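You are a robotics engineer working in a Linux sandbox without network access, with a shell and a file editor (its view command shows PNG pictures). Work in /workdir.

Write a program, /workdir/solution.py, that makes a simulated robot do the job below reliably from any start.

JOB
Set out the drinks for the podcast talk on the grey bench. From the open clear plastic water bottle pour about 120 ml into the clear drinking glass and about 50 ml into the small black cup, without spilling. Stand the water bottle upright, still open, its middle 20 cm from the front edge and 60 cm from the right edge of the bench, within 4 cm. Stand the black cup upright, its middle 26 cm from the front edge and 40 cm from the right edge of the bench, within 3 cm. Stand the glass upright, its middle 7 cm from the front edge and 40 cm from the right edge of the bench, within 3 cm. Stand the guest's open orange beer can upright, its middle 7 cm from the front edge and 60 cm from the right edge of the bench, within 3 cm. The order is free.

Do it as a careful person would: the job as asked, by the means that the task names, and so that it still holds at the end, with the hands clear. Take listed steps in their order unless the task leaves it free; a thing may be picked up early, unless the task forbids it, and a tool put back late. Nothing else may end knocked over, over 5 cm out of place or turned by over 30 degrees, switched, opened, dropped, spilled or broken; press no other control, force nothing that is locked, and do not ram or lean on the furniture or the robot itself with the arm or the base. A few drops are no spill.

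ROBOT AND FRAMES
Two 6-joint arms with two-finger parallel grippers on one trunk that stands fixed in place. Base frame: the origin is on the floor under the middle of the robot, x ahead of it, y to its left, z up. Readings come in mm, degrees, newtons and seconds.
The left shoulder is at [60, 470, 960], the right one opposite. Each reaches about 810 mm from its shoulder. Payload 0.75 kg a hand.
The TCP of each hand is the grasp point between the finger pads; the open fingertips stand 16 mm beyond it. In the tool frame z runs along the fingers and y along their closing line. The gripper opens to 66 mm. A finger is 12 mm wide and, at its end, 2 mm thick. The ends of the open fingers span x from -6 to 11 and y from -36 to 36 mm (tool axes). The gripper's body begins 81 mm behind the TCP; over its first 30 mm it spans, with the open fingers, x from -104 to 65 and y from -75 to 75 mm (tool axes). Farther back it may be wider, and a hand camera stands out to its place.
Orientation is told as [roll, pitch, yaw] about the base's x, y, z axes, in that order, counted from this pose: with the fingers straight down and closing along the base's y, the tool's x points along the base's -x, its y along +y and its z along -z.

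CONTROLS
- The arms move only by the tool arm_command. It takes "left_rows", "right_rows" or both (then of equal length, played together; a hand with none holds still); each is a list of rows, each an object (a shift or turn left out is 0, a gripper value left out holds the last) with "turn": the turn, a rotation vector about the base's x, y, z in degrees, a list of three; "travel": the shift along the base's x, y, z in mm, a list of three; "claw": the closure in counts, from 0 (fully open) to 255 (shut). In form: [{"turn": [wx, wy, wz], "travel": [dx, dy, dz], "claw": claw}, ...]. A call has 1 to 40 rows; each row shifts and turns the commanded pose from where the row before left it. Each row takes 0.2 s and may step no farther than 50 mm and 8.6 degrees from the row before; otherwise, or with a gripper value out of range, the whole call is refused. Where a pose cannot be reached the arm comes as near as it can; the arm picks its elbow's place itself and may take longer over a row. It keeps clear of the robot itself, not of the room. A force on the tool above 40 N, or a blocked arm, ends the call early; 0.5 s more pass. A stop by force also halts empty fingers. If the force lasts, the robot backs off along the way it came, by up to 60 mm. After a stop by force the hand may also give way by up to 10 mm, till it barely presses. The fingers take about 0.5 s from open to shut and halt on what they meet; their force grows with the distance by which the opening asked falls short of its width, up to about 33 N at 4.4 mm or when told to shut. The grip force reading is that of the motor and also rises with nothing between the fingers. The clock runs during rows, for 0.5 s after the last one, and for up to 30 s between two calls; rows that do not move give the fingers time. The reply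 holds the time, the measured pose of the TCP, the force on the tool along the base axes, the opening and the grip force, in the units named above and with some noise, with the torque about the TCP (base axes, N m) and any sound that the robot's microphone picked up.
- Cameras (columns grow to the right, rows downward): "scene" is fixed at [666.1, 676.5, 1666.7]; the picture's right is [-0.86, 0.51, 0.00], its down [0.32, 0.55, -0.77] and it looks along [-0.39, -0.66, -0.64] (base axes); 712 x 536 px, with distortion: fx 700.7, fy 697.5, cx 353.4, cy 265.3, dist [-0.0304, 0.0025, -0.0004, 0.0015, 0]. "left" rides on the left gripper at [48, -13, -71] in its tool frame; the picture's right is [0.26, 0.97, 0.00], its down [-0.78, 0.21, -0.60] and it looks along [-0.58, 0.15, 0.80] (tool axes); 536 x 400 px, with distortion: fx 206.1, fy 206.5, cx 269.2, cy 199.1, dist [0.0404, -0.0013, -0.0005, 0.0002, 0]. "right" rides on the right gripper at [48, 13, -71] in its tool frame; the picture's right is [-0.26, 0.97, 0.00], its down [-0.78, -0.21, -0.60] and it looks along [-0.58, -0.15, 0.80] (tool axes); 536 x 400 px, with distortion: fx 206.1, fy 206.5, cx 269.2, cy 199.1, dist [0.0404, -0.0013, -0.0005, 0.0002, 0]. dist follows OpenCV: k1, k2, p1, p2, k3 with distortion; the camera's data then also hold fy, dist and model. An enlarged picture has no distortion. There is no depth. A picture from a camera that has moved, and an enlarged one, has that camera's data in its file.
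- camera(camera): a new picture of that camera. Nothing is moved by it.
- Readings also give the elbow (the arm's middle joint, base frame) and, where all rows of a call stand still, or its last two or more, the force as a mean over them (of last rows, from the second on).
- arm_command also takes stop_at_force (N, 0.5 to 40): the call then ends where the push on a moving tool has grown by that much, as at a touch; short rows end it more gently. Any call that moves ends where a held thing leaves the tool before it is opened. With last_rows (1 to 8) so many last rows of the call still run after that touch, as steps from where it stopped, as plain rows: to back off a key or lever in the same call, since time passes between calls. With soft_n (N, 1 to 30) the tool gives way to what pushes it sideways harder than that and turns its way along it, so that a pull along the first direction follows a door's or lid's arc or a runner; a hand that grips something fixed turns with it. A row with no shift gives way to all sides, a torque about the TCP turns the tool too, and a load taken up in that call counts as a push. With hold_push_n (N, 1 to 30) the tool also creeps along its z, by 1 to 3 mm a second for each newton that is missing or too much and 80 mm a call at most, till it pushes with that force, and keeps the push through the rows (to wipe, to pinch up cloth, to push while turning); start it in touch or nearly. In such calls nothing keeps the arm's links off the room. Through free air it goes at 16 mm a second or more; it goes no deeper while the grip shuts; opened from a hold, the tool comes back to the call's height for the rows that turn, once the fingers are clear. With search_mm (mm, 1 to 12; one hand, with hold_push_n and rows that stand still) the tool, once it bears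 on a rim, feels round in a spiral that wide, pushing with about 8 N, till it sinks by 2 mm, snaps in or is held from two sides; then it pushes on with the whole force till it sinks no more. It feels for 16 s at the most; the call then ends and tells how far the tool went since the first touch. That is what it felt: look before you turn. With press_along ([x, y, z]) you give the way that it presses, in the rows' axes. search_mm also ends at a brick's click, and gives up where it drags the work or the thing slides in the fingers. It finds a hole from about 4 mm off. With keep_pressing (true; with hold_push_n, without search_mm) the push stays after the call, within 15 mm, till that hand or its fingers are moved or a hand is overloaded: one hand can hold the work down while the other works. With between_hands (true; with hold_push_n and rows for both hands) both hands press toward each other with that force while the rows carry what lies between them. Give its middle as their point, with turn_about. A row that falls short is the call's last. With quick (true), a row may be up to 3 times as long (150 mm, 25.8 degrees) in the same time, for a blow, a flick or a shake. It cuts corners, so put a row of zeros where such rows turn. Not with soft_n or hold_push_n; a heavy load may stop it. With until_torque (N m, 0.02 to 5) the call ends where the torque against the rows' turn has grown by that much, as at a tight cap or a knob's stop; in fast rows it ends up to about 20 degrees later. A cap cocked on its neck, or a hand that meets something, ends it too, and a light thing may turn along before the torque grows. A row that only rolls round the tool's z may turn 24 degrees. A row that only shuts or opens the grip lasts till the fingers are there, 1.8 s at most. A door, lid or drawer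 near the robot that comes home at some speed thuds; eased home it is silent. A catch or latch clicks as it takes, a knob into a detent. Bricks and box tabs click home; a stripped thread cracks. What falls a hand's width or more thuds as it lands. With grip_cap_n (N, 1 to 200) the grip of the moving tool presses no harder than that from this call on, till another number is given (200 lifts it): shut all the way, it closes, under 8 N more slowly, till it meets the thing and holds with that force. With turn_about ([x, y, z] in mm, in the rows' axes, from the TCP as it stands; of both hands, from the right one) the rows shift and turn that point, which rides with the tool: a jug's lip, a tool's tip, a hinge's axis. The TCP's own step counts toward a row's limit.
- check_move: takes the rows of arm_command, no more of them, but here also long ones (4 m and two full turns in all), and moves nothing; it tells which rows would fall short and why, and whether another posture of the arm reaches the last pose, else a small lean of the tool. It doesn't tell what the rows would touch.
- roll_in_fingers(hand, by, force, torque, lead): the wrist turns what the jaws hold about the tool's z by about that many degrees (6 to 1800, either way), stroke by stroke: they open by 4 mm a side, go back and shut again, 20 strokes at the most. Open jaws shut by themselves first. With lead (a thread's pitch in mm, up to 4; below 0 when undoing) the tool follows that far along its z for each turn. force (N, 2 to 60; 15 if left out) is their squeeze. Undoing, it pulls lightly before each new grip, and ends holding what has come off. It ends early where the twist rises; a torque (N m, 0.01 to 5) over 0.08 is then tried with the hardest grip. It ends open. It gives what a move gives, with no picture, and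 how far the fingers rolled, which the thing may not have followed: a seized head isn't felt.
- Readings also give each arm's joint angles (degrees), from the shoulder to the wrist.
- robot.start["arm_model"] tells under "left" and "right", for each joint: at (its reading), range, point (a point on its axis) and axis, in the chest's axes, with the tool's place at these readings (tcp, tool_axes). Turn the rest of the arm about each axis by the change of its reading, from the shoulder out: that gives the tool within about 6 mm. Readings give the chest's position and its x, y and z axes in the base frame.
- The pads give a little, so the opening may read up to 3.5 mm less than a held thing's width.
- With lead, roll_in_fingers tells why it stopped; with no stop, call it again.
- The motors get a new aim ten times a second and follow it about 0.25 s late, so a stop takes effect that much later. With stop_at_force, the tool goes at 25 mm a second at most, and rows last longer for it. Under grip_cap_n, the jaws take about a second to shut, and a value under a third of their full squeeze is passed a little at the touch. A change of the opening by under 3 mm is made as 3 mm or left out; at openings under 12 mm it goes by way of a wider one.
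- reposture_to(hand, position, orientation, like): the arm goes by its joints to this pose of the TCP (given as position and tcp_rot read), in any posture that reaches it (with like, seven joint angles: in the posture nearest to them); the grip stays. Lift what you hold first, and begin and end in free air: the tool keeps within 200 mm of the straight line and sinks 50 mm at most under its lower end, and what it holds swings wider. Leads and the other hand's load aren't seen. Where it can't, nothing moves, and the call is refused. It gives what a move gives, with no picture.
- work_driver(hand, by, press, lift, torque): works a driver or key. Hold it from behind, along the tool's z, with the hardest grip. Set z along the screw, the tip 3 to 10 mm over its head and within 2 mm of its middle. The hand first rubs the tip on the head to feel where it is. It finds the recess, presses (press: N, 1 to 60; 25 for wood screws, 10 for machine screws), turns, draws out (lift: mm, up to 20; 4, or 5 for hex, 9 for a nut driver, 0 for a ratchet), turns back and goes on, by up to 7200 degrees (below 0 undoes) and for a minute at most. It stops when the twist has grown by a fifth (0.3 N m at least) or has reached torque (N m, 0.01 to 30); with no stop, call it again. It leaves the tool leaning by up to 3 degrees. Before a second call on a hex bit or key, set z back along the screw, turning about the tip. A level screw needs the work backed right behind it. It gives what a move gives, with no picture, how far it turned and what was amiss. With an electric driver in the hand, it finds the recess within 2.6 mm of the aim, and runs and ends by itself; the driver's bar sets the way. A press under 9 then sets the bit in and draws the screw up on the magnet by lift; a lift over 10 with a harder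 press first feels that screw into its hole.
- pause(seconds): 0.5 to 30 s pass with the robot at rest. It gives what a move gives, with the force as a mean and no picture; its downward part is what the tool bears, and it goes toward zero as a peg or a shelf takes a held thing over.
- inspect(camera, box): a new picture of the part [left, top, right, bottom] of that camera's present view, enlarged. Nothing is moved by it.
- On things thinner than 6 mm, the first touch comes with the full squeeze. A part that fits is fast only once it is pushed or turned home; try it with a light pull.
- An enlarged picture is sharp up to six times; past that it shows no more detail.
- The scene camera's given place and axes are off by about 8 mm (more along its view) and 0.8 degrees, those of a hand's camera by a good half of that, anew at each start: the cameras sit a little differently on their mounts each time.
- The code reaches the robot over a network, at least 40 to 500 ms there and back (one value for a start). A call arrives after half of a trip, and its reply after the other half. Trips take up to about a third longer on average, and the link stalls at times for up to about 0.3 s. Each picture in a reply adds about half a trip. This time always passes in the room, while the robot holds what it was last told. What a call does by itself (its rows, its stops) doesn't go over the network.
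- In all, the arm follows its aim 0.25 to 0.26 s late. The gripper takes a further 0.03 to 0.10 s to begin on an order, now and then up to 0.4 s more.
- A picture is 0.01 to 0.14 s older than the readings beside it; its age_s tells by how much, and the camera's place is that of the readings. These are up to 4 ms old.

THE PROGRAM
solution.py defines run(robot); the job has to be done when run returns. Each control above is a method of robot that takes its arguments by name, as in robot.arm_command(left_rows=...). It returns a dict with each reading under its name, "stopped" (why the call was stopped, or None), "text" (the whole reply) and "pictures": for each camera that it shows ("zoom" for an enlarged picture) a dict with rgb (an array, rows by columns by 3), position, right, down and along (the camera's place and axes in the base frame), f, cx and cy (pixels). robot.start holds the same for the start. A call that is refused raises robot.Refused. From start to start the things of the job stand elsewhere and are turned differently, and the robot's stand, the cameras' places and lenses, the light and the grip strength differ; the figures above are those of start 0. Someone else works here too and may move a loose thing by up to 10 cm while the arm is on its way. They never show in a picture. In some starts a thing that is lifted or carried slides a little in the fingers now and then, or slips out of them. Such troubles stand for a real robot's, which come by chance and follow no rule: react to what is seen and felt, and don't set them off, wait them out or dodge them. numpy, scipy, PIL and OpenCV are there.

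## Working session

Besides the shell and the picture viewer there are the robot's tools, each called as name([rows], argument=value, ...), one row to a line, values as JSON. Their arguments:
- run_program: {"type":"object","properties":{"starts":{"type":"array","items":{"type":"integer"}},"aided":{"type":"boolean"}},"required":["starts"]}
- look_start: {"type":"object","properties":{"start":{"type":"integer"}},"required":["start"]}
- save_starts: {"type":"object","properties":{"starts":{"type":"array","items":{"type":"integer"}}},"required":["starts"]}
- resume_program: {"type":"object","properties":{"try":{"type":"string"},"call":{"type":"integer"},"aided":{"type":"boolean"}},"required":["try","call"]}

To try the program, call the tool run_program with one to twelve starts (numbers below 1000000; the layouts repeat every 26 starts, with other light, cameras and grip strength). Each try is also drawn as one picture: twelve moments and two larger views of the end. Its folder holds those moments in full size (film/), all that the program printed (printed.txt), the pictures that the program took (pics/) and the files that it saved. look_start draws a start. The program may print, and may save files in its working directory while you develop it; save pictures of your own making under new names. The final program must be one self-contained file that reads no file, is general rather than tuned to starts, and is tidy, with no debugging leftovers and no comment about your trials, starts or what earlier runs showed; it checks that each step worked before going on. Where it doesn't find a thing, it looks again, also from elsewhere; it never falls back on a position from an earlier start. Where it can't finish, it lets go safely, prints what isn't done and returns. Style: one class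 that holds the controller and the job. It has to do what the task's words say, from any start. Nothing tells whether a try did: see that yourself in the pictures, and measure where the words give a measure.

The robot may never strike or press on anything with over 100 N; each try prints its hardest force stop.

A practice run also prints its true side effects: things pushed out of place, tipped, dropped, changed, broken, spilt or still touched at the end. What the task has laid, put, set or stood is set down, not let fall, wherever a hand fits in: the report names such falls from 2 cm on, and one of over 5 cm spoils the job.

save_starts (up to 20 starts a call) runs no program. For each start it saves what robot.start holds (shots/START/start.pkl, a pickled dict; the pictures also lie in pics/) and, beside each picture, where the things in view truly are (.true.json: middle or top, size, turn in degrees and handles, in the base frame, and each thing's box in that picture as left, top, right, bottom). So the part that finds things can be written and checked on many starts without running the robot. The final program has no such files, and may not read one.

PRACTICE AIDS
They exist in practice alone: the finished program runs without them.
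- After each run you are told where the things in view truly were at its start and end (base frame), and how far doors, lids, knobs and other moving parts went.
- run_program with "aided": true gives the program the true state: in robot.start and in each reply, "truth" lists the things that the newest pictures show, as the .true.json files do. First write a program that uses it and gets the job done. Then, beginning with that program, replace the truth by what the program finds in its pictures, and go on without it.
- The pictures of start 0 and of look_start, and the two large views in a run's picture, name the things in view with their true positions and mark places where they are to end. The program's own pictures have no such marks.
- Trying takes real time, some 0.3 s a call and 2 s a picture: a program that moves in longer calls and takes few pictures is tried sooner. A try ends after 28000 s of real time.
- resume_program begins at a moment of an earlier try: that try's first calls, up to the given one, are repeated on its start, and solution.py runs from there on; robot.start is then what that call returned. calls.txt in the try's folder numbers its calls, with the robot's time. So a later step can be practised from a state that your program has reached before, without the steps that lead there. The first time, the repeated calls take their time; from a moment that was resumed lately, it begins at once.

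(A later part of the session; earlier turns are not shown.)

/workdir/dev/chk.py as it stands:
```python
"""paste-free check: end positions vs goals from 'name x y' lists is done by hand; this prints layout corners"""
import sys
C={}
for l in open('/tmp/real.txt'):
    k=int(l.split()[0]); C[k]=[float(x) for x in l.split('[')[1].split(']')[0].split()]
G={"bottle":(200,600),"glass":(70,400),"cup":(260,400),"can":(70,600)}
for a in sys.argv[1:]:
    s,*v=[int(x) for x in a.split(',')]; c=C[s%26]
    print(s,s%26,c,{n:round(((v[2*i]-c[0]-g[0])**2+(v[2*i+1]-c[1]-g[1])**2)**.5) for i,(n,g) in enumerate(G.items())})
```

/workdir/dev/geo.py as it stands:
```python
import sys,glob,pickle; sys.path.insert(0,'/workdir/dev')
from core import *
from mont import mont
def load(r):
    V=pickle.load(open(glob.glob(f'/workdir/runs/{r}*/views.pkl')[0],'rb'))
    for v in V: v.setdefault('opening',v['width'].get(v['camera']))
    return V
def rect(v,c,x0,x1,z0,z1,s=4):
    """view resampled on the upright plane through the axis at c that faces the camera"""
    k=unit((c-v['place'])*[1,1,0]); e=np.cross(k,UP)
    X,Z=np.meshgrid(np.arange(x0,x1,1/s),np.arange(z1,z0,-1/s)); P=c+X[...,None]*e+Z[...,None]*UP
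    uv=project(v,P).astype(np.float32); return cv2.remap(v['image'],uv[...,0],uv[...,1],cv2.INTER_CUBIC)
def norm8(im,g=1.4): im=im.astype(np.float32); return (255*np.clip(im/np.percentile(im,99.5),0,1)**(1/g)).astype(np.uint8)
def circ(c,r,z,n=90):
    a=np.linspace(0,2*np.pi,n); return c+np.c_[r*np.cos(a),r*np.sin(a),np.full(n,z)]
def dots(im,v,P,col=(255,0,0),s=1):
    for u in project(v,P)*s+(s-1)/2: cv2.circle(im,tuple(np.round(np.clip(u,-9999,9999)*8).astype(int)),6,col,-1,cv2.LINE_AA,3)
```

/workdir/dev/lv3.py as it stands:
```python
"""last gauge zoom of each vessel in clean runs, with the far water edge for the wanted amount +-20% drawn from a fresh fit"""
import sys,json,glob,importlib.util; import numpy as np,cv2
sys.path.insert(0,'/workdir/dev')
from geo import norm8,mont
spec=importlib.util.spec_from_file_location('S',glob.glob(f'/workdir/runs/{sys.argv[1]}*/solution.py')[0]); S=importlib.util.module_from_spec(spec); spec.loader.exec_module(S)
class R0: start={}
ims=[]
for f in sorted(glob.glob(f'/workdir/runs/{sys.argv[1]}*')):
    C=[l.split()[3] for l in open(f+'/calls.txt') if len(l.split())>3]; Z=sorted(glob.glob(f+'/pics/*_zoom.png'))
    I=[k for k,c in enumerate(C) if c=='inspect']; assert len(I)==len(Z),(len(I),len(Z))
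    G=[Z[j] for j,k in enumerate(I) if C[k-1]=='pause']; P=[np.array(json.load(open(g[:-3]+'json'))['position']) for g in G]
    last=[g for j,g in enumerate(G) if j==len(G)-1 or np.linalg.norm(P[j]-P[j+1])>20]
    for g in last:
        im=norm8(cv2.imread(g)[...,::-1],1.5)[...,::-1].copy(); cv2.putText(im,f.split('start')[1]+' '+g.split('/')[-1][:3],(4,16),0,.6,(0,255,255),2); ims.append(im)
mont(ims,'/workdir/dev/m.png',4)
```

View /workdir/dev/m.png

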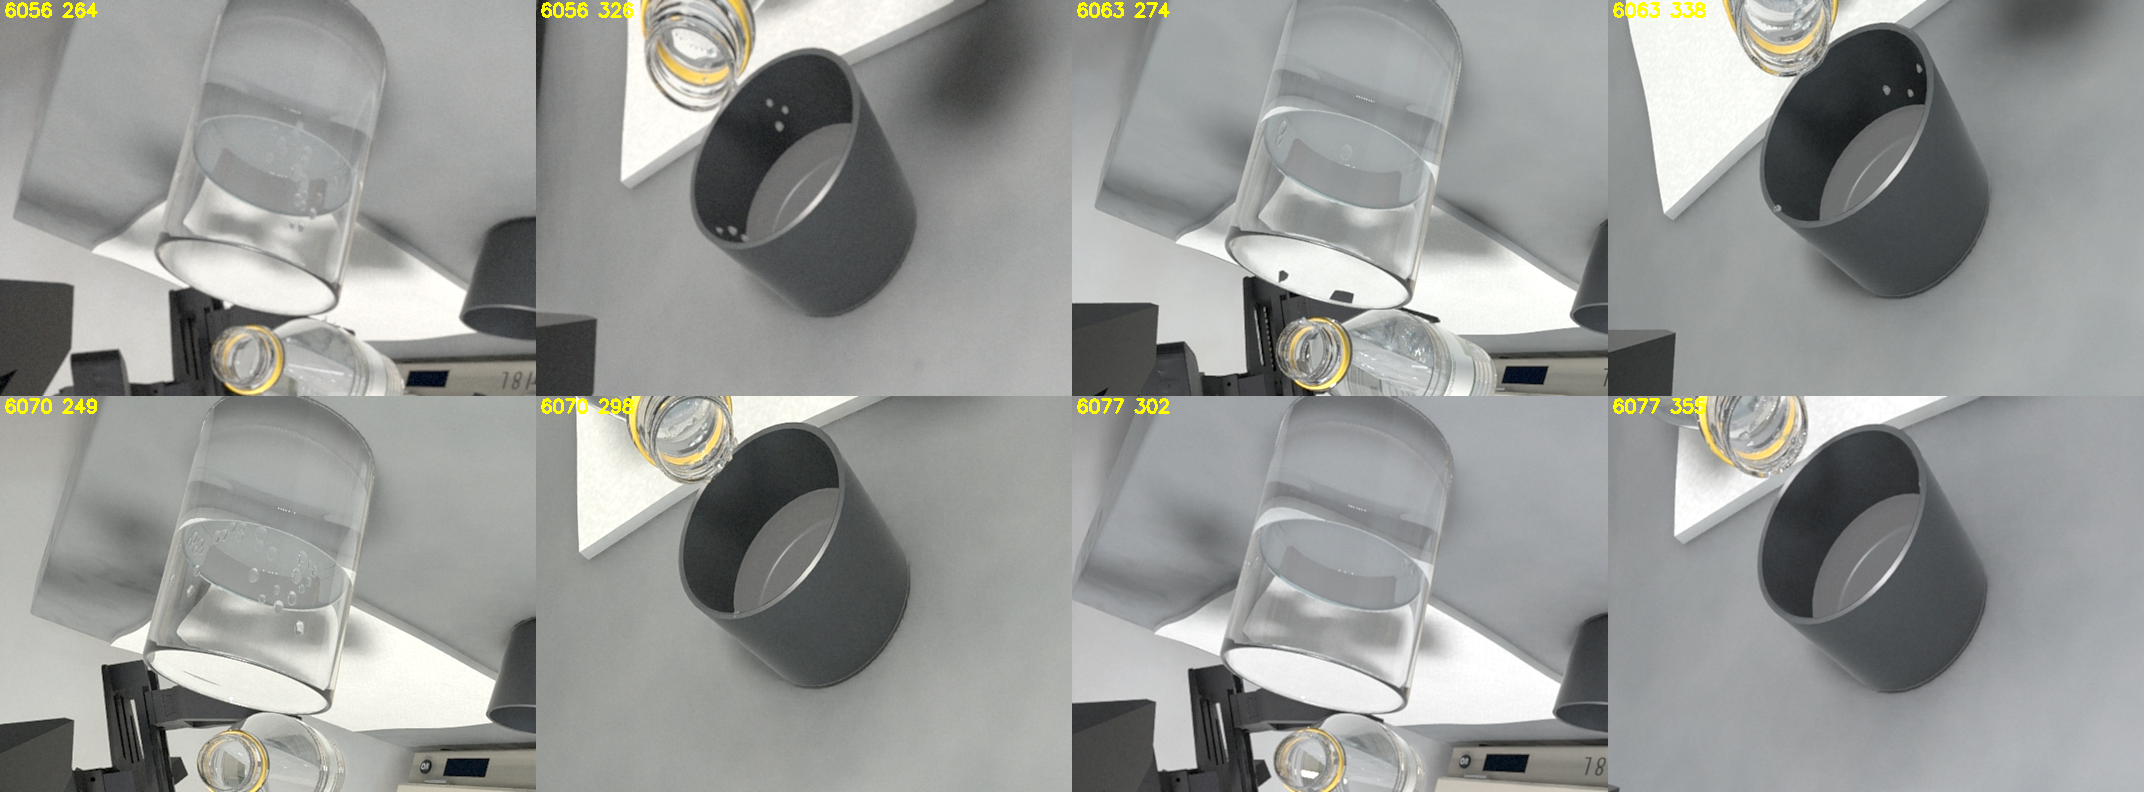

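run_program(starts=[6084,6091,6098,6105])

```text
start 6084: the program ran to its end; ended at 568 s after 337 calls; force stops 0; side effects: none; picture: runs/059_start6084/film.png
truly, at the start (base frame, mm): water bottle middle [572.0, 53.0, 1021.0], turned 87.0 degrees; glass middle [508.0, -100.0, 961.0], turned 32.0 degrees; mixing cup middle [386.0, -22.0, 940.0], turned -100.0 degrees; open beer can middle [335.0, 279.0, 972.0], turned -174.0 degrees; face towel middle [521.0, -426.0, 918.0], its own corners [[366.0, -267.0, 918.0], [363.0, -570.0, 921.0], [667.0, -578.0, 918.0], [669.0, -276.0, 918.0]], 100% lying open; green spray bottle trigger middle [678.0, 524.0, 1105.0], turned to -0.0 degrees (shut 0.0, open 20.0); green spray bottle middle [647.0, 513.0, 1032.0], turned -160.0 degrees; hair dryer middle [667.0, 318.0, 942.0], turned -90.0 degrees
truly, at the end (base frame, mm): water bottle middle [485.0, -1.0, 1021.0], turned 48.0 degrees; glass middle [361.0, -202.0, 961.0], turned 41.0 degrees; mixing cup middle [549.0, -199.0, 940.0], turned -119.0 degrees; open beer can middle [365.0, -7.0, 972.0], turned 163.0 degrees; lid middle [550.0, 130.0, 921.0], turned -90.0 degrees; face towel middle [521.0, -426.0, 918.0], its own corners [[366.0, -267.0, 918.0], [363.0, -570.0, 921.0], [667.0, -578.0, 918.0], [669.0, -276.0, 918.0]], 100% lying open
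truly, parts that move: green spray bottle trigger turns from 0 (shut) to 20 (open) degrees: -0 at the start, -0 to -0 on the way, -0 at the end; towel warmer door turns from 0 (shut) to 88 (open) degrees: -0 at the start, -0 to -0 on the way, -0 at the end; stock cabinet top drawer slides from 0 (shut) to 430 (open) mm: 0 at the start, 0 to 0 on the way, 0 at the end; UV steriliser power key slides from 0 (shut) to 2 (open) mm: -0 at the start, -0 to -0 on the way, -0 at the end; UV steriliser door turns from 0 (shut) to 88 (open) degrees: -0 at the start, -0 to -0 on the way, -0 at the end; towel warmer power key slides from 0 (shut) to 2 (open) mm: -0 at the start, -0 to -0 on the way, -0 at the end; hair dryer switch slides from 0 (shut) to 12 (open) mm: 0 at the start, 0 to 0 on the way, 0 at the end; stock cabinet second drawer slides from 0 (shut) to 430 (open) mm: 0 at the start, 0 to 0 on the way, 0 at the end
Done: 117 ml in the glass, 52 ml in the cup.

start 6091: the program ran to its end; ended at 576 s after 359 calls; force stops 0; side effects: none; picture: runs/059_start6091/film.png
truly, at the start (base frame, mm): water bottle middle [640.0, -89.0, 1021.0], turned 173.0 degrees; glass middle [600.0, -244.0, 961.0], turned -31.0 degrees; mixing cup middle [449.0, -251.0, 940.0], turned 10.0 degrees; work bench top [710.0, 250.0, 915.0], turned -90.0 degrees; open beer can middle [401.0, 237.0, 972.0], turned -66.0 degrees; green spray bottle middle [698.0, 463.0, 1032.0], turned -160.0 degrees; green spray bottle trigger middle [728.0, 474.0, 1105.0], turned to -0.0 degrees (shut 0.0, open 20.0)
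truly, at the end (base frame, mm): water bottle middle [544.0, -52.0, 1021.0], turned 152.0 degrees; glass middle [414.0, -253.0, 961.0], turned -17.0 degrees; mixing cup middle [597.0, -246.0, 940.0], turned 55.0 degrees; work bench top [710.0, 250.0, 915.0], turned -90.0 degrees; open beer can middle [411.0, -52.0, 972.0], turned -88.0 degrees; face towel middle [571.0, -476.0, 918.0], its own corners [[416.0, -317.0, 918.0], [413.0, -620.0, 921.0], [717.0, -628.0, 918.0], [719.0, -326.0, 918.0]], 100% lying open
truly, parts that move: green spray bottle trigger turns from 0 (shut) to 20 (open) degrees: -0 at the start, -0 to -0 on the way, -0 at the end; towel warmer door turns from 0 (shut) to 88 (open) degrees: -0 at the start, -0 to -0 on the way, -0 at the end; UV steriliser door turns from 0 (shut) to 88 (open) degrees: -0 at the start, -0 to -0 on the way, -0 at the end; UV steriliser power key slides from 0 (shut) to 2 (open) mm: -0 at the start, -0 to -0 on the way, -0 at the end; hair dryer switch slides from 0 (shut) to 12 (open) mm: 0 at the start, 0 to 0 on the way, 0 at the end; stock cabinet top drawer slides from 0 (shut) to 430 (open) mm: 0 at the start, 0 to 0 on the way, 0 at the end; stock cabinet second drawer slides from 0 (shut) to 430 (open) mm: 0 at the start, 0 to 0 on the way, 0 at the end; towel warmer power key slides from 0 (shut) to 2 (open) mm: -0 at the start, -0 to -0 on the way, -0 at the end
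Done: 119 ml in the glass, 51 ml in the cup.

start 6098: the program ran to its end; ended at 528 s after 374 calls; force stops 0; side effects: none; picture: runs/059_start6098/film.png
truly, at the start (base frame, mm): water bottle middle [516.0, -51.0, 1021.0], turned 162.0 degrees; glass middle [552.0, -166.0, 961.0], turned -31.0 degrees; mixing cup middle [277.0, -147.0, 940.0], turned -42.0 degrees; open beer can middle [280.0, 80.0, 972.0], turned 67.0 degrees; green spray bottle trigger middle [628.0, 474.0, 1105.0], turned to -0.0 degrees (shut 0.0, open 20.0); green spray bottle middle [597.0, 463.0, 1032.0], turned -160.0 degrees; foam windscreen middle [600.0, 745.0, 1126.0], turned -90.0 degrees; hair dryer middle [617.0, 268.0, 942.0], turned -90.0 degrees; cutting comb middle [615.0, 600.0, 917.0], turned 0.0 degrees; desk microphone middle [600.0, 745.0, 1022.0], turned -90.0 degrees; face towel middle [471.0, -476.0, 918.0], its own corners [[316.0, -317.0, 918.0], [313.0, -620.0, 921.0], [617.0, -628.0, 918.0], [619.0, -326.0, 918.0]], 100% lying open; neck brush middle [700.0, 525.0, 980.0], turned -90.0 degrees; hair dryer switch middle [612.0, 228.0, 968.0], slid to 0.0 (shut 0.0, open 12.0)
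truly, at the end (base frame, mm): water bottle middle [443.0, -54.0, 1021.0], turned 166.0 degrees; glass middle [312.0, -251.0, 961.0], turned -7.0 degrees; mixing cup middle [500.0, -252.0, 940.0], turned -61.0 degrees; open beer can middle [313.0, -50.0, 972.0], turned 63.0 degrees; face towel middle [471.0, -476.0, 918.0], its own corners [[316.0, -317.0, 918.0], [313.0, -620.0, 921.0], [617.0, -628.0, 918.0], [619.0, -326.0, 918.0]], 100% lying open; towel warmer door middle [692.0, -445.0, 1062.0], turned to -0.0 degrees (shut 0.0, open 88.0)
truly, parts that move: green spray bottle trigger turns from 0 (shut) to 20 (open) degrees: -0 at the start, -0 to -0 on the way, -0 at the end; hair dryer switch slides from 0 (shut) to 12 (open) mm: 0 at the start, 0 to 0 on the way, 0 at the end; towel warmer door turns from 0 (shut) to 88 (open) degrees: -0 at the start, -0 to -0 on the way, -0 at the end; stock cabinet top drawer slides from 0 (shut) to 430 (open) mm: 0 at the start, 0 to 0 on the way, 0 at the end; towel warmer power key slides from 0 (shut) to 2 (open) mm: -0 at the start, -0 to -0 on the way, -0 at the end; UV steriliser power key slides from 0 (shut) to 2 (open) mm: -0 at the start, -0 to -0 on the way, -0 at the end; UV steriliser door turns from 0 (shut) to 88 (open) degrees: -0 at the start, -0 to -0 on the way, -0 at the end; stock cabinet second drawer slides from 0 (shut) to 430 (open) mm: 0 at the start, 0 to 0 on the way, 0 at the end
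Done: 116 ml in the glass, 46 ml in the cup.

start 6105: the program ran to its end; ended at 570 s after 308 calls; force stops 0; side effects: none; picture: runs/059_start6105/film.png
truly, at the start (base frame, mm): water bottle middle [480.0, -40.0, 1021.0], turned -90.0 degrees; glass middle [510.0, -138.0, 961.0], turned 169.0 degrees; mixing cup middle [308.0, -225.0, 940.0], turned -117.0 degrees; open beer can middle [368.0, 248.0, 972.0], turned -13.0 degrees; green spray bottle trigger middle [628.0, 474.0, 1105.0], turned to -0.0 degrees (shut 0.0, open 20.0); green spray bottle middle [597.0, 463.0, 1032.0], turned -160.0 degrees; hair dryer middle [617.0, 268.0, 942.0], turned -90.0 degrees; cutting comb middle [615.0, 600.0, 917.0], turned 0.0 degrees; face towel middle [471.0, -476.0, 918.0], its own corners [[316.0, -317.0, 918.0], [313.0, -620.0, 921.0], [617.0, -628.0, 918.0], [619.0, -326.0, 918.0]], 100% lying open; neck brush middle [700.0, 525.0, 980.0], turned -90.0 degrees; desk microphone middle [600.0, 745.0, 1022.0], turned -90.0 degrees; hair dryer switch middle [612.0, 228.0, 968.0], slid to 0.0 (shut 0.0, open 12.0)
truly, at the end (base frame, mm): water bottle middle [435.0, -54.0, 1021.0], turned -77.0 degrees; glass middle [313.0, -251.0, 961.0], turned 177.0 degrees; mixing cup middle [506.0, -257.0, 940.0], turned -127.0 degrees; open beer can middle [310.0, -54.0, 972.0], turned -42.0 degrees; lid middle [500.0, 80.0, 921.0], turned -90.0 degrees; face towel middle [471.0, -476.0, 918.0], its own corners [[316.0, -317.0, 918.0], [313.0, -620.0, 921.0], [617.0, -628.0, 918.0], [619.0, -326.0, 918.0]], 100% lying open; hair dryer middle [617.0, 268.0, 942.0], turned -90.0 degrees
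truly, parts that move: green spray bottle trigger turns from 0 (shut) to 20 (open) degrees: -0 at the start, -0 to -0 on the way, -0 at the end; hair dryer switch slides from 0 (shut) to 12 (open) mm: 0 at the start, 0 to 0 on the way, 0 at the end; towel warmer door turns from 0 (shut) to 88 (open) degrees: -0 at the start, -0 to -0 on the way, -0 at the end; stock cabinet top drawer slides from 0 (shut) to 430 (open) mm: 0 at the start, 0 to 0 on the way, 0 at the end; towel warmer power key slides from 0 (shut) to 2 (open) mm: -0 at the start, -0 to -0 on the way, -0 at the end; UV steriliser power key slides from 0 (shut) to 2 (open) mm: -0 at the start, -0 to -0 on the way, -0 at the end; UV steriliser door turns from 0 (shut) to 88 (open) degrees: -0 at the start, -0 to -0 on the way, -0 at the end; stock cabinet second drawer slides from 0 (shut) to 430 (open) mm: 0 at the start, 0 to 0 on the way, 0 at the end
Done: 115 ml in the glass, 48 ml in the cup.
```

```bash
cd /workdir; python3 dev/chk.py 6084,485,-1,361,-202,549,-199,365,-7 6091,544,-52,414,-253,597,-246,411,-52 6098,443,-54,312,-251,500,-252,313,-50 6105,435,-54,313,-251,506,-257,310,-54; python3 dev/lv3.py 059; md5sum solution.py runs/05[789]*/solution.py | awk '{print $1}' | uniq -c
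python3 - <<'P'
import glob,re
# count the picks (look 'ins arm ins ins ins' at the grasp) and bottle grips per run from the call lists
for f in sorted(glob.glob('runs/05[789]*')):
    c=' '.join(l.split()[3][:3] for l in open(f+'/calls.txt') if len(l.split())>3)
    print(f[5:], 'grasp looks',len(re.findall('arm ins ins ins',c)),'bottle grips',len(re.findall('arm ins ins ins cam',c)),'look rounds',len(re.findall('rep ins ins ins',c)), open(f+'/printed.txt').read().strip())
P
```

```text
6084 0 [290.0, -600.0] {'bottle': 5, 'glass': 2, 'cup': 1, 'can': 9}
6091 7 [340.0, -650.0] {'bottle': 4, 'glass': 5, 'cup': 5, 'can': 2}
6098 14 [240.0, -650.0] {'bottle': 5, 'glass': 2, 'cup': 2, 'can': 3}
6105 21 [240.0, -650.0] {'bottle': 6, 'glass': 3, 'cup': 9, 'can': 4}
     13 25cfe92ce240a660f2b40526842a4545
057_start6028 grasp looks 5 bottle grips 2 look rounds 11 Done: 121 ml in the glass, 55 ml in the cup.
057_start6035 grasp looks 4 bottle grips 1 look rounds 9 Done: 115 ml in the glass, 48 ml in the cup.
057_start6042 grasp looks 6 bottle grips 2 look rounds 13 Done: 118 ml in the glass, 52 ml in the cup.
057_start6049 grasp looks 4 bottle grips 1 look rounds 9 Done: 118 ml in the glass, 51 ml in the cup.
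058_start6056 grasp looks 5 bottle grips 2 look rounds 12 Done: 123 ml in the glass, 48 ml in the cup.
058_start6063 grasp looks 5 bottle grips 1 look rounds 11 Done: 124 ml in the glass, 47 ml in the cup.
058_start6070 grasp looks 5 bottle grips 1 look rounds 12 Done: 116 ml in the glass, 51 ml in the cup.
058_start6077 grasp looks 6 bottle grips 2 look rounds 13 Done: 119 ml in the glass, 51 ml in the cup.
059_start6084 grasp looks 5 bottle grips 2 look rounds 11 Done: 117 ml in the glass, 52 ml in the cup.
059_start6091 grasp looks 6 bottle grips 2 look rounds 13 Done: 119 ml in the glass, 51 ml in the cup.
059_start6098 grasp looks 5 bottle grips 1 look rounds 19 Done: 116 ml in the glass, 46 ml in the cup.
059_start6105 grasp looks 4 bottle grips 1 look rounds 9 Done: 115 ml in the glass, 48 ml in the cup.
```

View /workdir/dev/m.png

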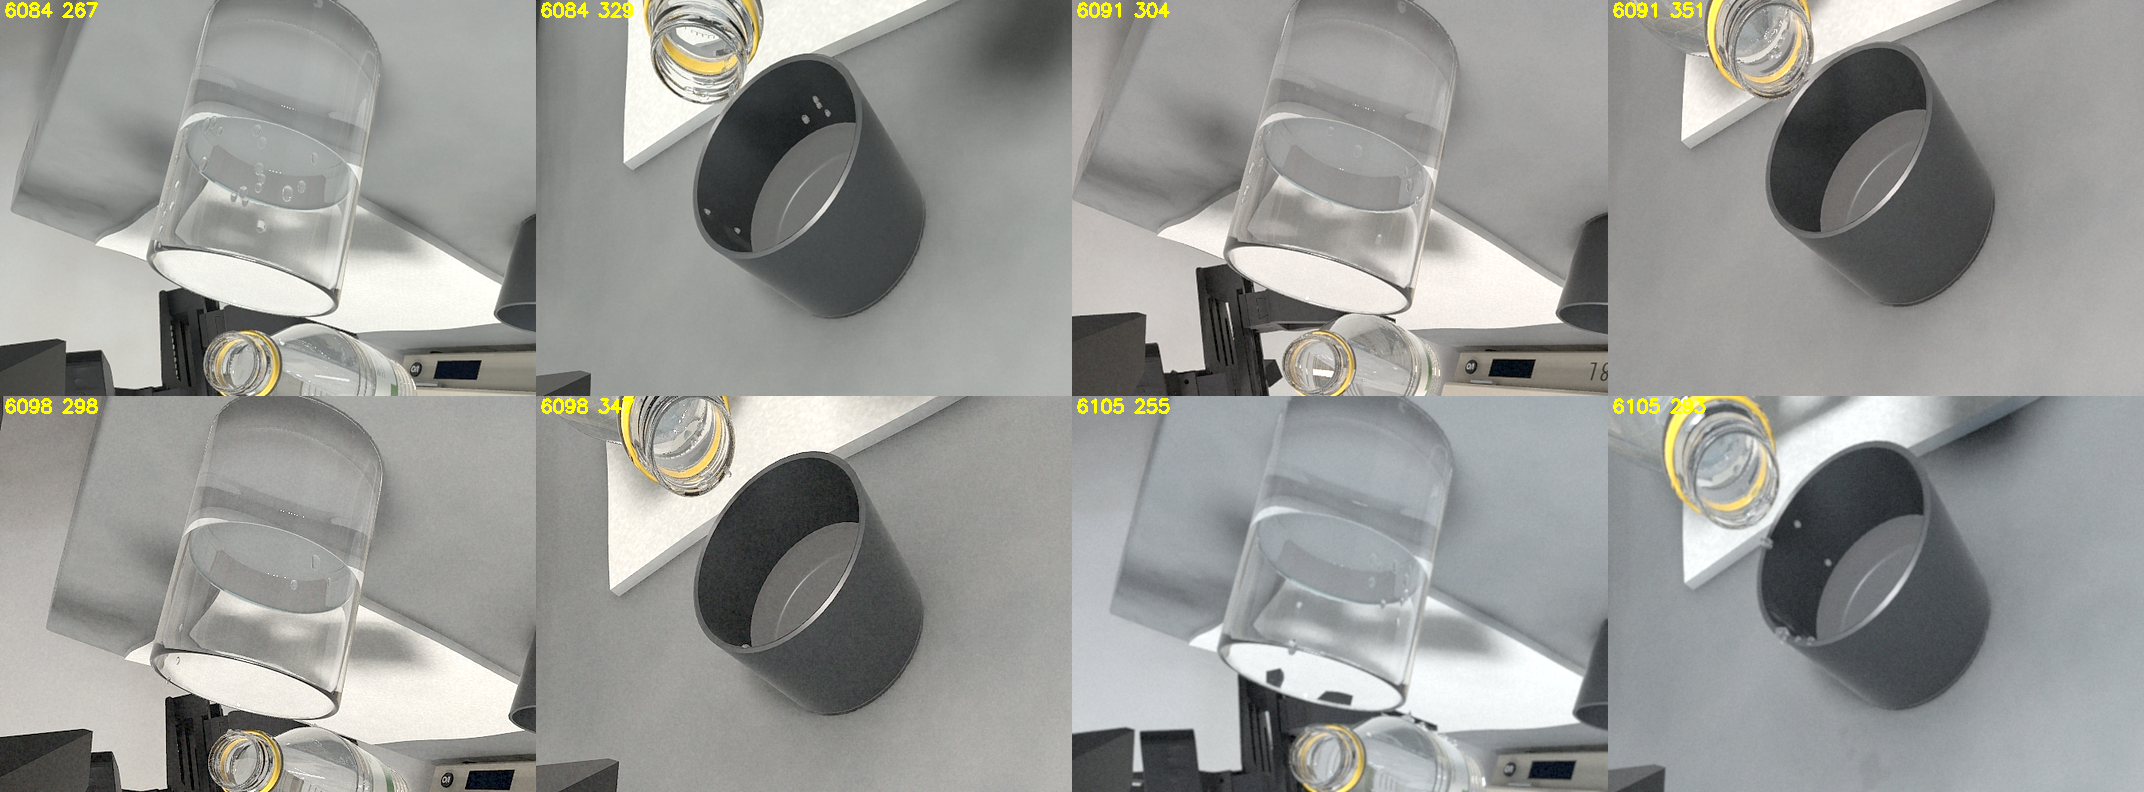

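View /workdir/runs/059_start6098/film.png

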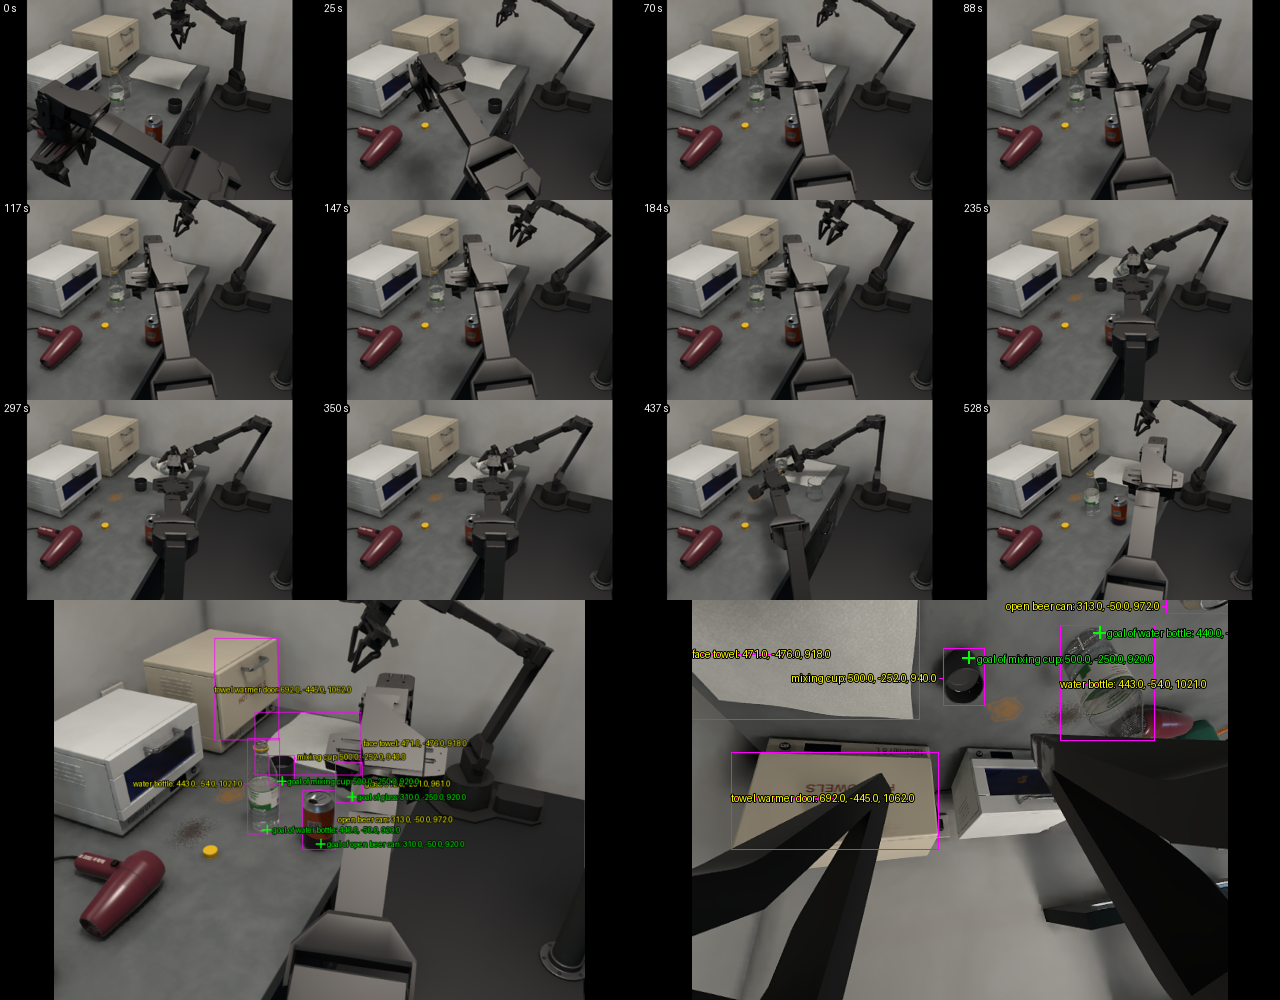

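```bash
cd /workdir; awk '{printf "%s ", substr($4,1,3)}' runs/059_start6098/calls.txt | sed 's/\(cam arm pau arm pau ins \)\(pau ins \)*/S /g; s/\(rep cam \)\{3,\}/SURVEY /g; s/rep rep ins ins ins/LOOK/g' | fold -w 200; echo; md5sum solution.py
```

```text
SURVEY rep SURVEY LOOK LOOK LOOK arm ins arm arm ins arm ins ins ins arm arm arm arm arm arm arm arm arm arm arm LOOK LOOK LOOK arm ins arm arm arm arm ins arm ins ins ins arm arm arm arm arm arm arm 
arm arm arm arm LOOK LOOK LOOK arm ins arm ins arm ins ins ins arm arm arm arm arm arm arm arm arm arm arm LOOK LOOK LOOK LOOK arm ins arm arm arm ins arm ins ins ins cam arm arm cam arm cam arm rep a
rm ins arm ins S S S S S S S S S S S arm rep cam arm cam arm rep arm ins arm ins S S S S arm arm rep cam arm cam arm arm arm arm arm arm arm arm LOOK LOOK LOOK LOOK arm ins arm arm ins arm ins ins ins
 arm arm arm arm arm arm arm arm arm arm arm LOOK LOOK 
25cfe92ce240a660f2b40526842a4545  solution.py
```

run_program(starts=[6112,6119,6126,6133])

```text
start 6112: the program ran to its end; ended at 478 s after 316 calls; force stops 0; side effects: none; picture: runs/060_start6112/film.png
truly, at the start (base frame, mm): water bottle middle [495.0, -105.0, 1021.0], turned 134.0 degrees; glass middle [510.0, -257.0, 961.0], turned 67.0 degrees; mixing cup middle [266.0, -196.0, 940.0], turned -169.0 degrees; open beer can middle [410.0, 10.0, 972.0], turned 120.0 degrees; green spray bottle trigger middle [628.0, 424.0, 1105.0], turned to -0.0 degrees (shut 0.0, open 20.0); green spray bottle middle [598.0, 413.0, 1032.0], turned -160.0 degrees; foam windscreen middle [600.0, 695.0, 1126.0], turned -90.0 degrees; cutting comb middle [615.0, 550.0, 917.0], turned 0.0 degrees; desk microphone middle [600.0, 695.0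, 1022.0], turned -90.0 degrees; face towel middle [471.0, -526.0, 918.0], its own corners [[316.0, -367.0, 918.0], [313.0, -670.0, 921.0], [617.0, -678.0, 918.0], [619.0, -376.0, 918.0]], 100% lying open; neck brush middle [700.0, 475.0, 980.0], turned -90.0 degrees; hair dryer middle [617.0, 218.0, 942.0], turned -90.0 degrees
truly, at the end (base frame, mm): water bottle middle [441.0, -103.0, 1021.0], turned 127.0 degrees; glass middle [316.0, -303.0, 961.0], turned 72.0 degrees; mixing cup middle [501.0, -307.0, 940.0], turned 173.0 degrees; open beer can middle [311.0, -102.0, 972.0], turned 107.0 degrees; lid middle [500.0, 30.0, 921.0], turned -90.0 degrees; face towel middle [471.0, -526.0, 918.0], its own corners [[316.0, -367.0, 918.0], [313.0, -670.0, 921.0], [617.0, -678.0, 918.0], [619.0, -376.0, 918.0]], 100% lying open
truly, parts that move: green spray bottle trigger turns from 0 (shut) to 20 (open) degrees: -0 at the start, -0 to -0 on the way, -0 at the end; towel warmer door turns from 0 (shut) to 88 (open) degrees: -0 at the start, -0 to -0 on the way, -0 at the end; UV steriliser door turns from 0 (shut) to 88 (open) degrees: -0 at the start, -0 to -0 on the way, -0 at the end; UV steriliser power key slides from 0 (shut) to 2 (open) mm: -0 at the start, -0 to -0 on the way, -0 at the end; towel warmer power key slides from 0 (shut) to 2 (open) mm: -0 at the start, -0 to -0 on the way, -0 at the end; hair dryer switch slides from 0 (shut) to 12 (open) mm: 0 at the start, 0 to 0 on the way, 0 at the end; stock cabinet top drawer slides from 0 (shut) to 430 (open) mm: 0 at the start, 0 to 0 on the way, 0 at the end; stock cabinet second drawer slides from 0 (shut) to 430 (open) mm: 0 at the start, 0 to 0 on the way, 0 at the end
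Done: 123 ml in the glass, 52 ml in the cup.

start 6119: the program ran to its end; ended at 455 s after 315 calls; force stops 0; side effects: none; picture: runs/060_start6119/film.png
truly, at the start (base frame, mm): water bottle middle [612.0, -137.0, 1021.0], turned 57.0 degrees; glass middle [634.0, -268.0, 961.0], turned -17.0 degrees; mixing cup middle [510.0, -250.0, 940.0], turned -112.0 degrees; open beer can middle [469.0, 116.0, 972.0], turned -70.0 degrees
truly, at the end (base frame, mm): water bottle middle [590.0, -98.0, 1021.0], turned 59.0 degrees; glass middle [464.0, -304.0, 961.0], turned -4.0 degrees; mixing cup middle [652.0, -298.0, 940.0], turned -116.0 degrees; open beer can middle [459.0, -102.0, 972.0], turned -104.0 degrees
truly, parts that move: towel warmer door turns from 0 (shut) to 88 (open) degrees: -0 at the start, -0 to -0 on the way, -0 at the end; UV steriliser door turns from 0 (shut) to 88 (open) degrees: -0 at the start, -0 to -0 on the way, -0 at the end; hair dryer switch slides from 0 (shut) to 12 (open) mm: 0 at the start, 0 to 0 on the way, 0 at the end; green spray bottle trigger turns from 0 (shut) to 20 (open) degrees: -0 at the start, -0 to -0 on the way, -0 at the end; stock cabinet top drawer slides from 0 (shut) to 430 (open) mm: 0 at the start, 0 to 0 on the way, 0 at the end; UV steriliser power key slides from 0 (shut) to 2 (open) mm: -0 at the start, -0 to -0 on the way, -0 at the end; stock cabinet second drawer slides from 0 (shut) to 430 (open) mm: 0 at the start, 0 to 0 on the way, 0 at the end; towel warmer power key slides from 0 (shut) to 2 (open) mm: -0 at the start, -0 to -0 on the way, -0 at the end
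Done: 117 ml in the glass, 47 ml in the cup.

start 6126: the program ran to its end; ended at 464 s after 298 calls; force stops 0; side effects: none; picture: runs/060_start6126/film.png
truly, at the start (base frame, mm): water bottle middle [470.0, -68.0, 1021.0], turned 26.0 degrees; glass middle [425.0, -218.0, 961.0], turned 97.0 degrees; mixing cup middle [302.0, -139.0, 940.0], turned 29.0 degrees; open beer can middle [306.0, 174.0, 972.0], turned 1.0 degrees; green spray bottle trigger middle [628.0, 474.0, 1105.0], turned to -0.0 degrees (shut 0.0, open 20.0); green spray bottle middle [598.0, 463.0, 1032.0], turned -160.0 degrees; hair dryer middle [617.0, 268.0, 942.0], turned -90.0 degrees; cutting comb middle [615.0, 600.0, 917.0], turned 0.0 degrees; desk microphone middle [600.0, 745.0, 1022.0], turned -90.0 degrees; neck brush middle [700.0, 525.0, 980.0], turned -90.0 degrees; face towel middle [471.0, -476.0, 918.0], its own corners [[316.0, -317.0, 918.0], [313.0, -620.0, 921.0], [617.0, -628.0, 918.0], [619.0, -326.0, 918.0]], 100% lying open; hair dryer switch middle [612.0, 227.0, 968.0], slid to 0.0 (shut 0.0, open 12.0)
truly, at the end (base frame, mm): water bottle middle [443.0, -49.0, 1021.0], turned 39.0 degrees; glass middle [308.0, -245.0, 961.0], turned 97.0 degrees; mixing cup middle [501.0, -251.0, 940.0], turned 47.0 degrees; open beer can middle [311.0, -55.0, 972.0], turned -13.0 degrees; lid middle [500.0, 80.0, 921.0], turned -90.0 degrees; face towel middle [471.0, -476.0, 918.0], its own corners [[316.0, -317.0, 918.0], [313.0, -620.0, 921.0], [617.0, -628.0, 918.0], [619.0, -326.0, 918.0]], 100% lying open
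truly, parts that move: green spray bottle trigger turns from 0 (shut) to 20 (open) degrees: -0 at the start, -0 to -0 on the way, -0 at the end; hair dryer switch slides from 0 (shut) to 12 (open) mm: 0 at the start, 0 to 0 on the way, 0 at the end; towel warmer door turns from 0 (shut) to 88 (open) degrees: -0 at the start, -0 to -0 on the way, -0 at the end; stock cabinet top drawer slides from 0 (shut) to 430 (open) mm: 0 at the start, 0 to 0 on the way, 0 at the end; towel warmer power key slides from 0 (shut) to 2 (open) mm: -0 at the start, -0 to -0 on the way, -0 at the end; UV steriliser power key slides from 0 (shut) to 2 (open) mm: -0 at the start, -0 to -0 on the way, -0 at the end; UV steriliser door turns from 0 (shut) to 88 (open) degrees: -0 at the start, -0 to -0 on the way, -0 at the end; stock cabinet second drawer slides from 0 (shut) to 430 (open) mm: 0 at the start, 0 to 0 on the way, 0 at the end
Done: 117 ml in the glass, 61 ml in the cup.

start 6133: the program ran to its end; ended at 535 s after 325 calls; force stops 0; side effects: none; picture: runs/060_start6133/film.png
truly, at the start (base frame, mm): water bottle middle [543.0, 22.0, 1021.0], turned -89.0 degrees; glass middle [525.0, -88.0, 961.0], turned -96.0 degrees; mixing cup middle [367.0, -219.0, 940.0], turned 75.0 degrees; open beer can middle [396.0, 264.0, 972.0], turned -97.0 degrees; face towel middle [521.0, -426.0, 918.0], its own corners [[366.0, -267.0, 918.0], [363.0, -570.0, 921.0], [667.0, -578.0, 918.0], [669.0, -276.0, 918.0]], 100% lying open; green spray bottle trigger middle [678.0, 524.0, 1105.0], turned to -0.0 degrees (shut 0.0, open 20.0); green spray bottle middle [647.0, 513.0, 1032.0], turned -160.0 degrees; hair dryer middle [667.0, 318.0, 942.0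], turned -90.0 degrees
truly, at the end (base frame, mm): water bottle middle [492.0, 1.0, 1021.0], turned -112.0 degrees; glass middle [363.0, -199.0, 961.0], turned -85.0 degrees; mixing cup middle [552.0, -199.0, 940.0], turned 70.0 degrees; open beer can middle [362.0, 1.0, 972.0], turned -122.0 degrees; lid middle [550.0, 130.0, 921.0], turned -90.0 degrees; face towel middle [521.0, -426.0, 918.0], its own corners [[366.0, -267.0, 918.0], [363.0, -570.0, 921.0], [667.0, -578.0, 918.0], [669.0, -276.0, 918.0]], 100% lying open
truly, parts that move: green spray bottle trigger turns from 0 (shut) to 20 (open) degrees: -0 at the start, -0 to -0 on the way, -0 at the end; towel warmer door turns from 0 (shut) to 88 (open) degrees: -0 at the start, -0 to -0 on the way, -0 at the end; stock cabinet top drawer slides from 0 (shut) to 430 (open) mm: 0 at the start, 0 to 0 on the way, 0 at the end; UV steriliser power key slides from 0 (shut) to 2 (open) mm: -0 at the start, -0 to -0 on the way, -0 at the end; UV steriliser door turns from 0 (shut) to 88 (open) degrees: -0 at the start, -0 to -0 on the way, -0 at the end; towel warmer power key slides from 0 (shut) to 2 (open) mm: -0 at the start, -0 to -0 on the way, -0 at the end; hair dryer switch slides from 0 (shut) to 12 (open) mm: 0 at the start, 0 to 0 on the way, 0 at the end; stock cabinet second drawer slides from 0 (shut) to 430 (open) mm: 0 at the start, 0 to 0 on the way, 0 at the end
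Done: 122 ml in the glass, 51 ml in the cup.
```

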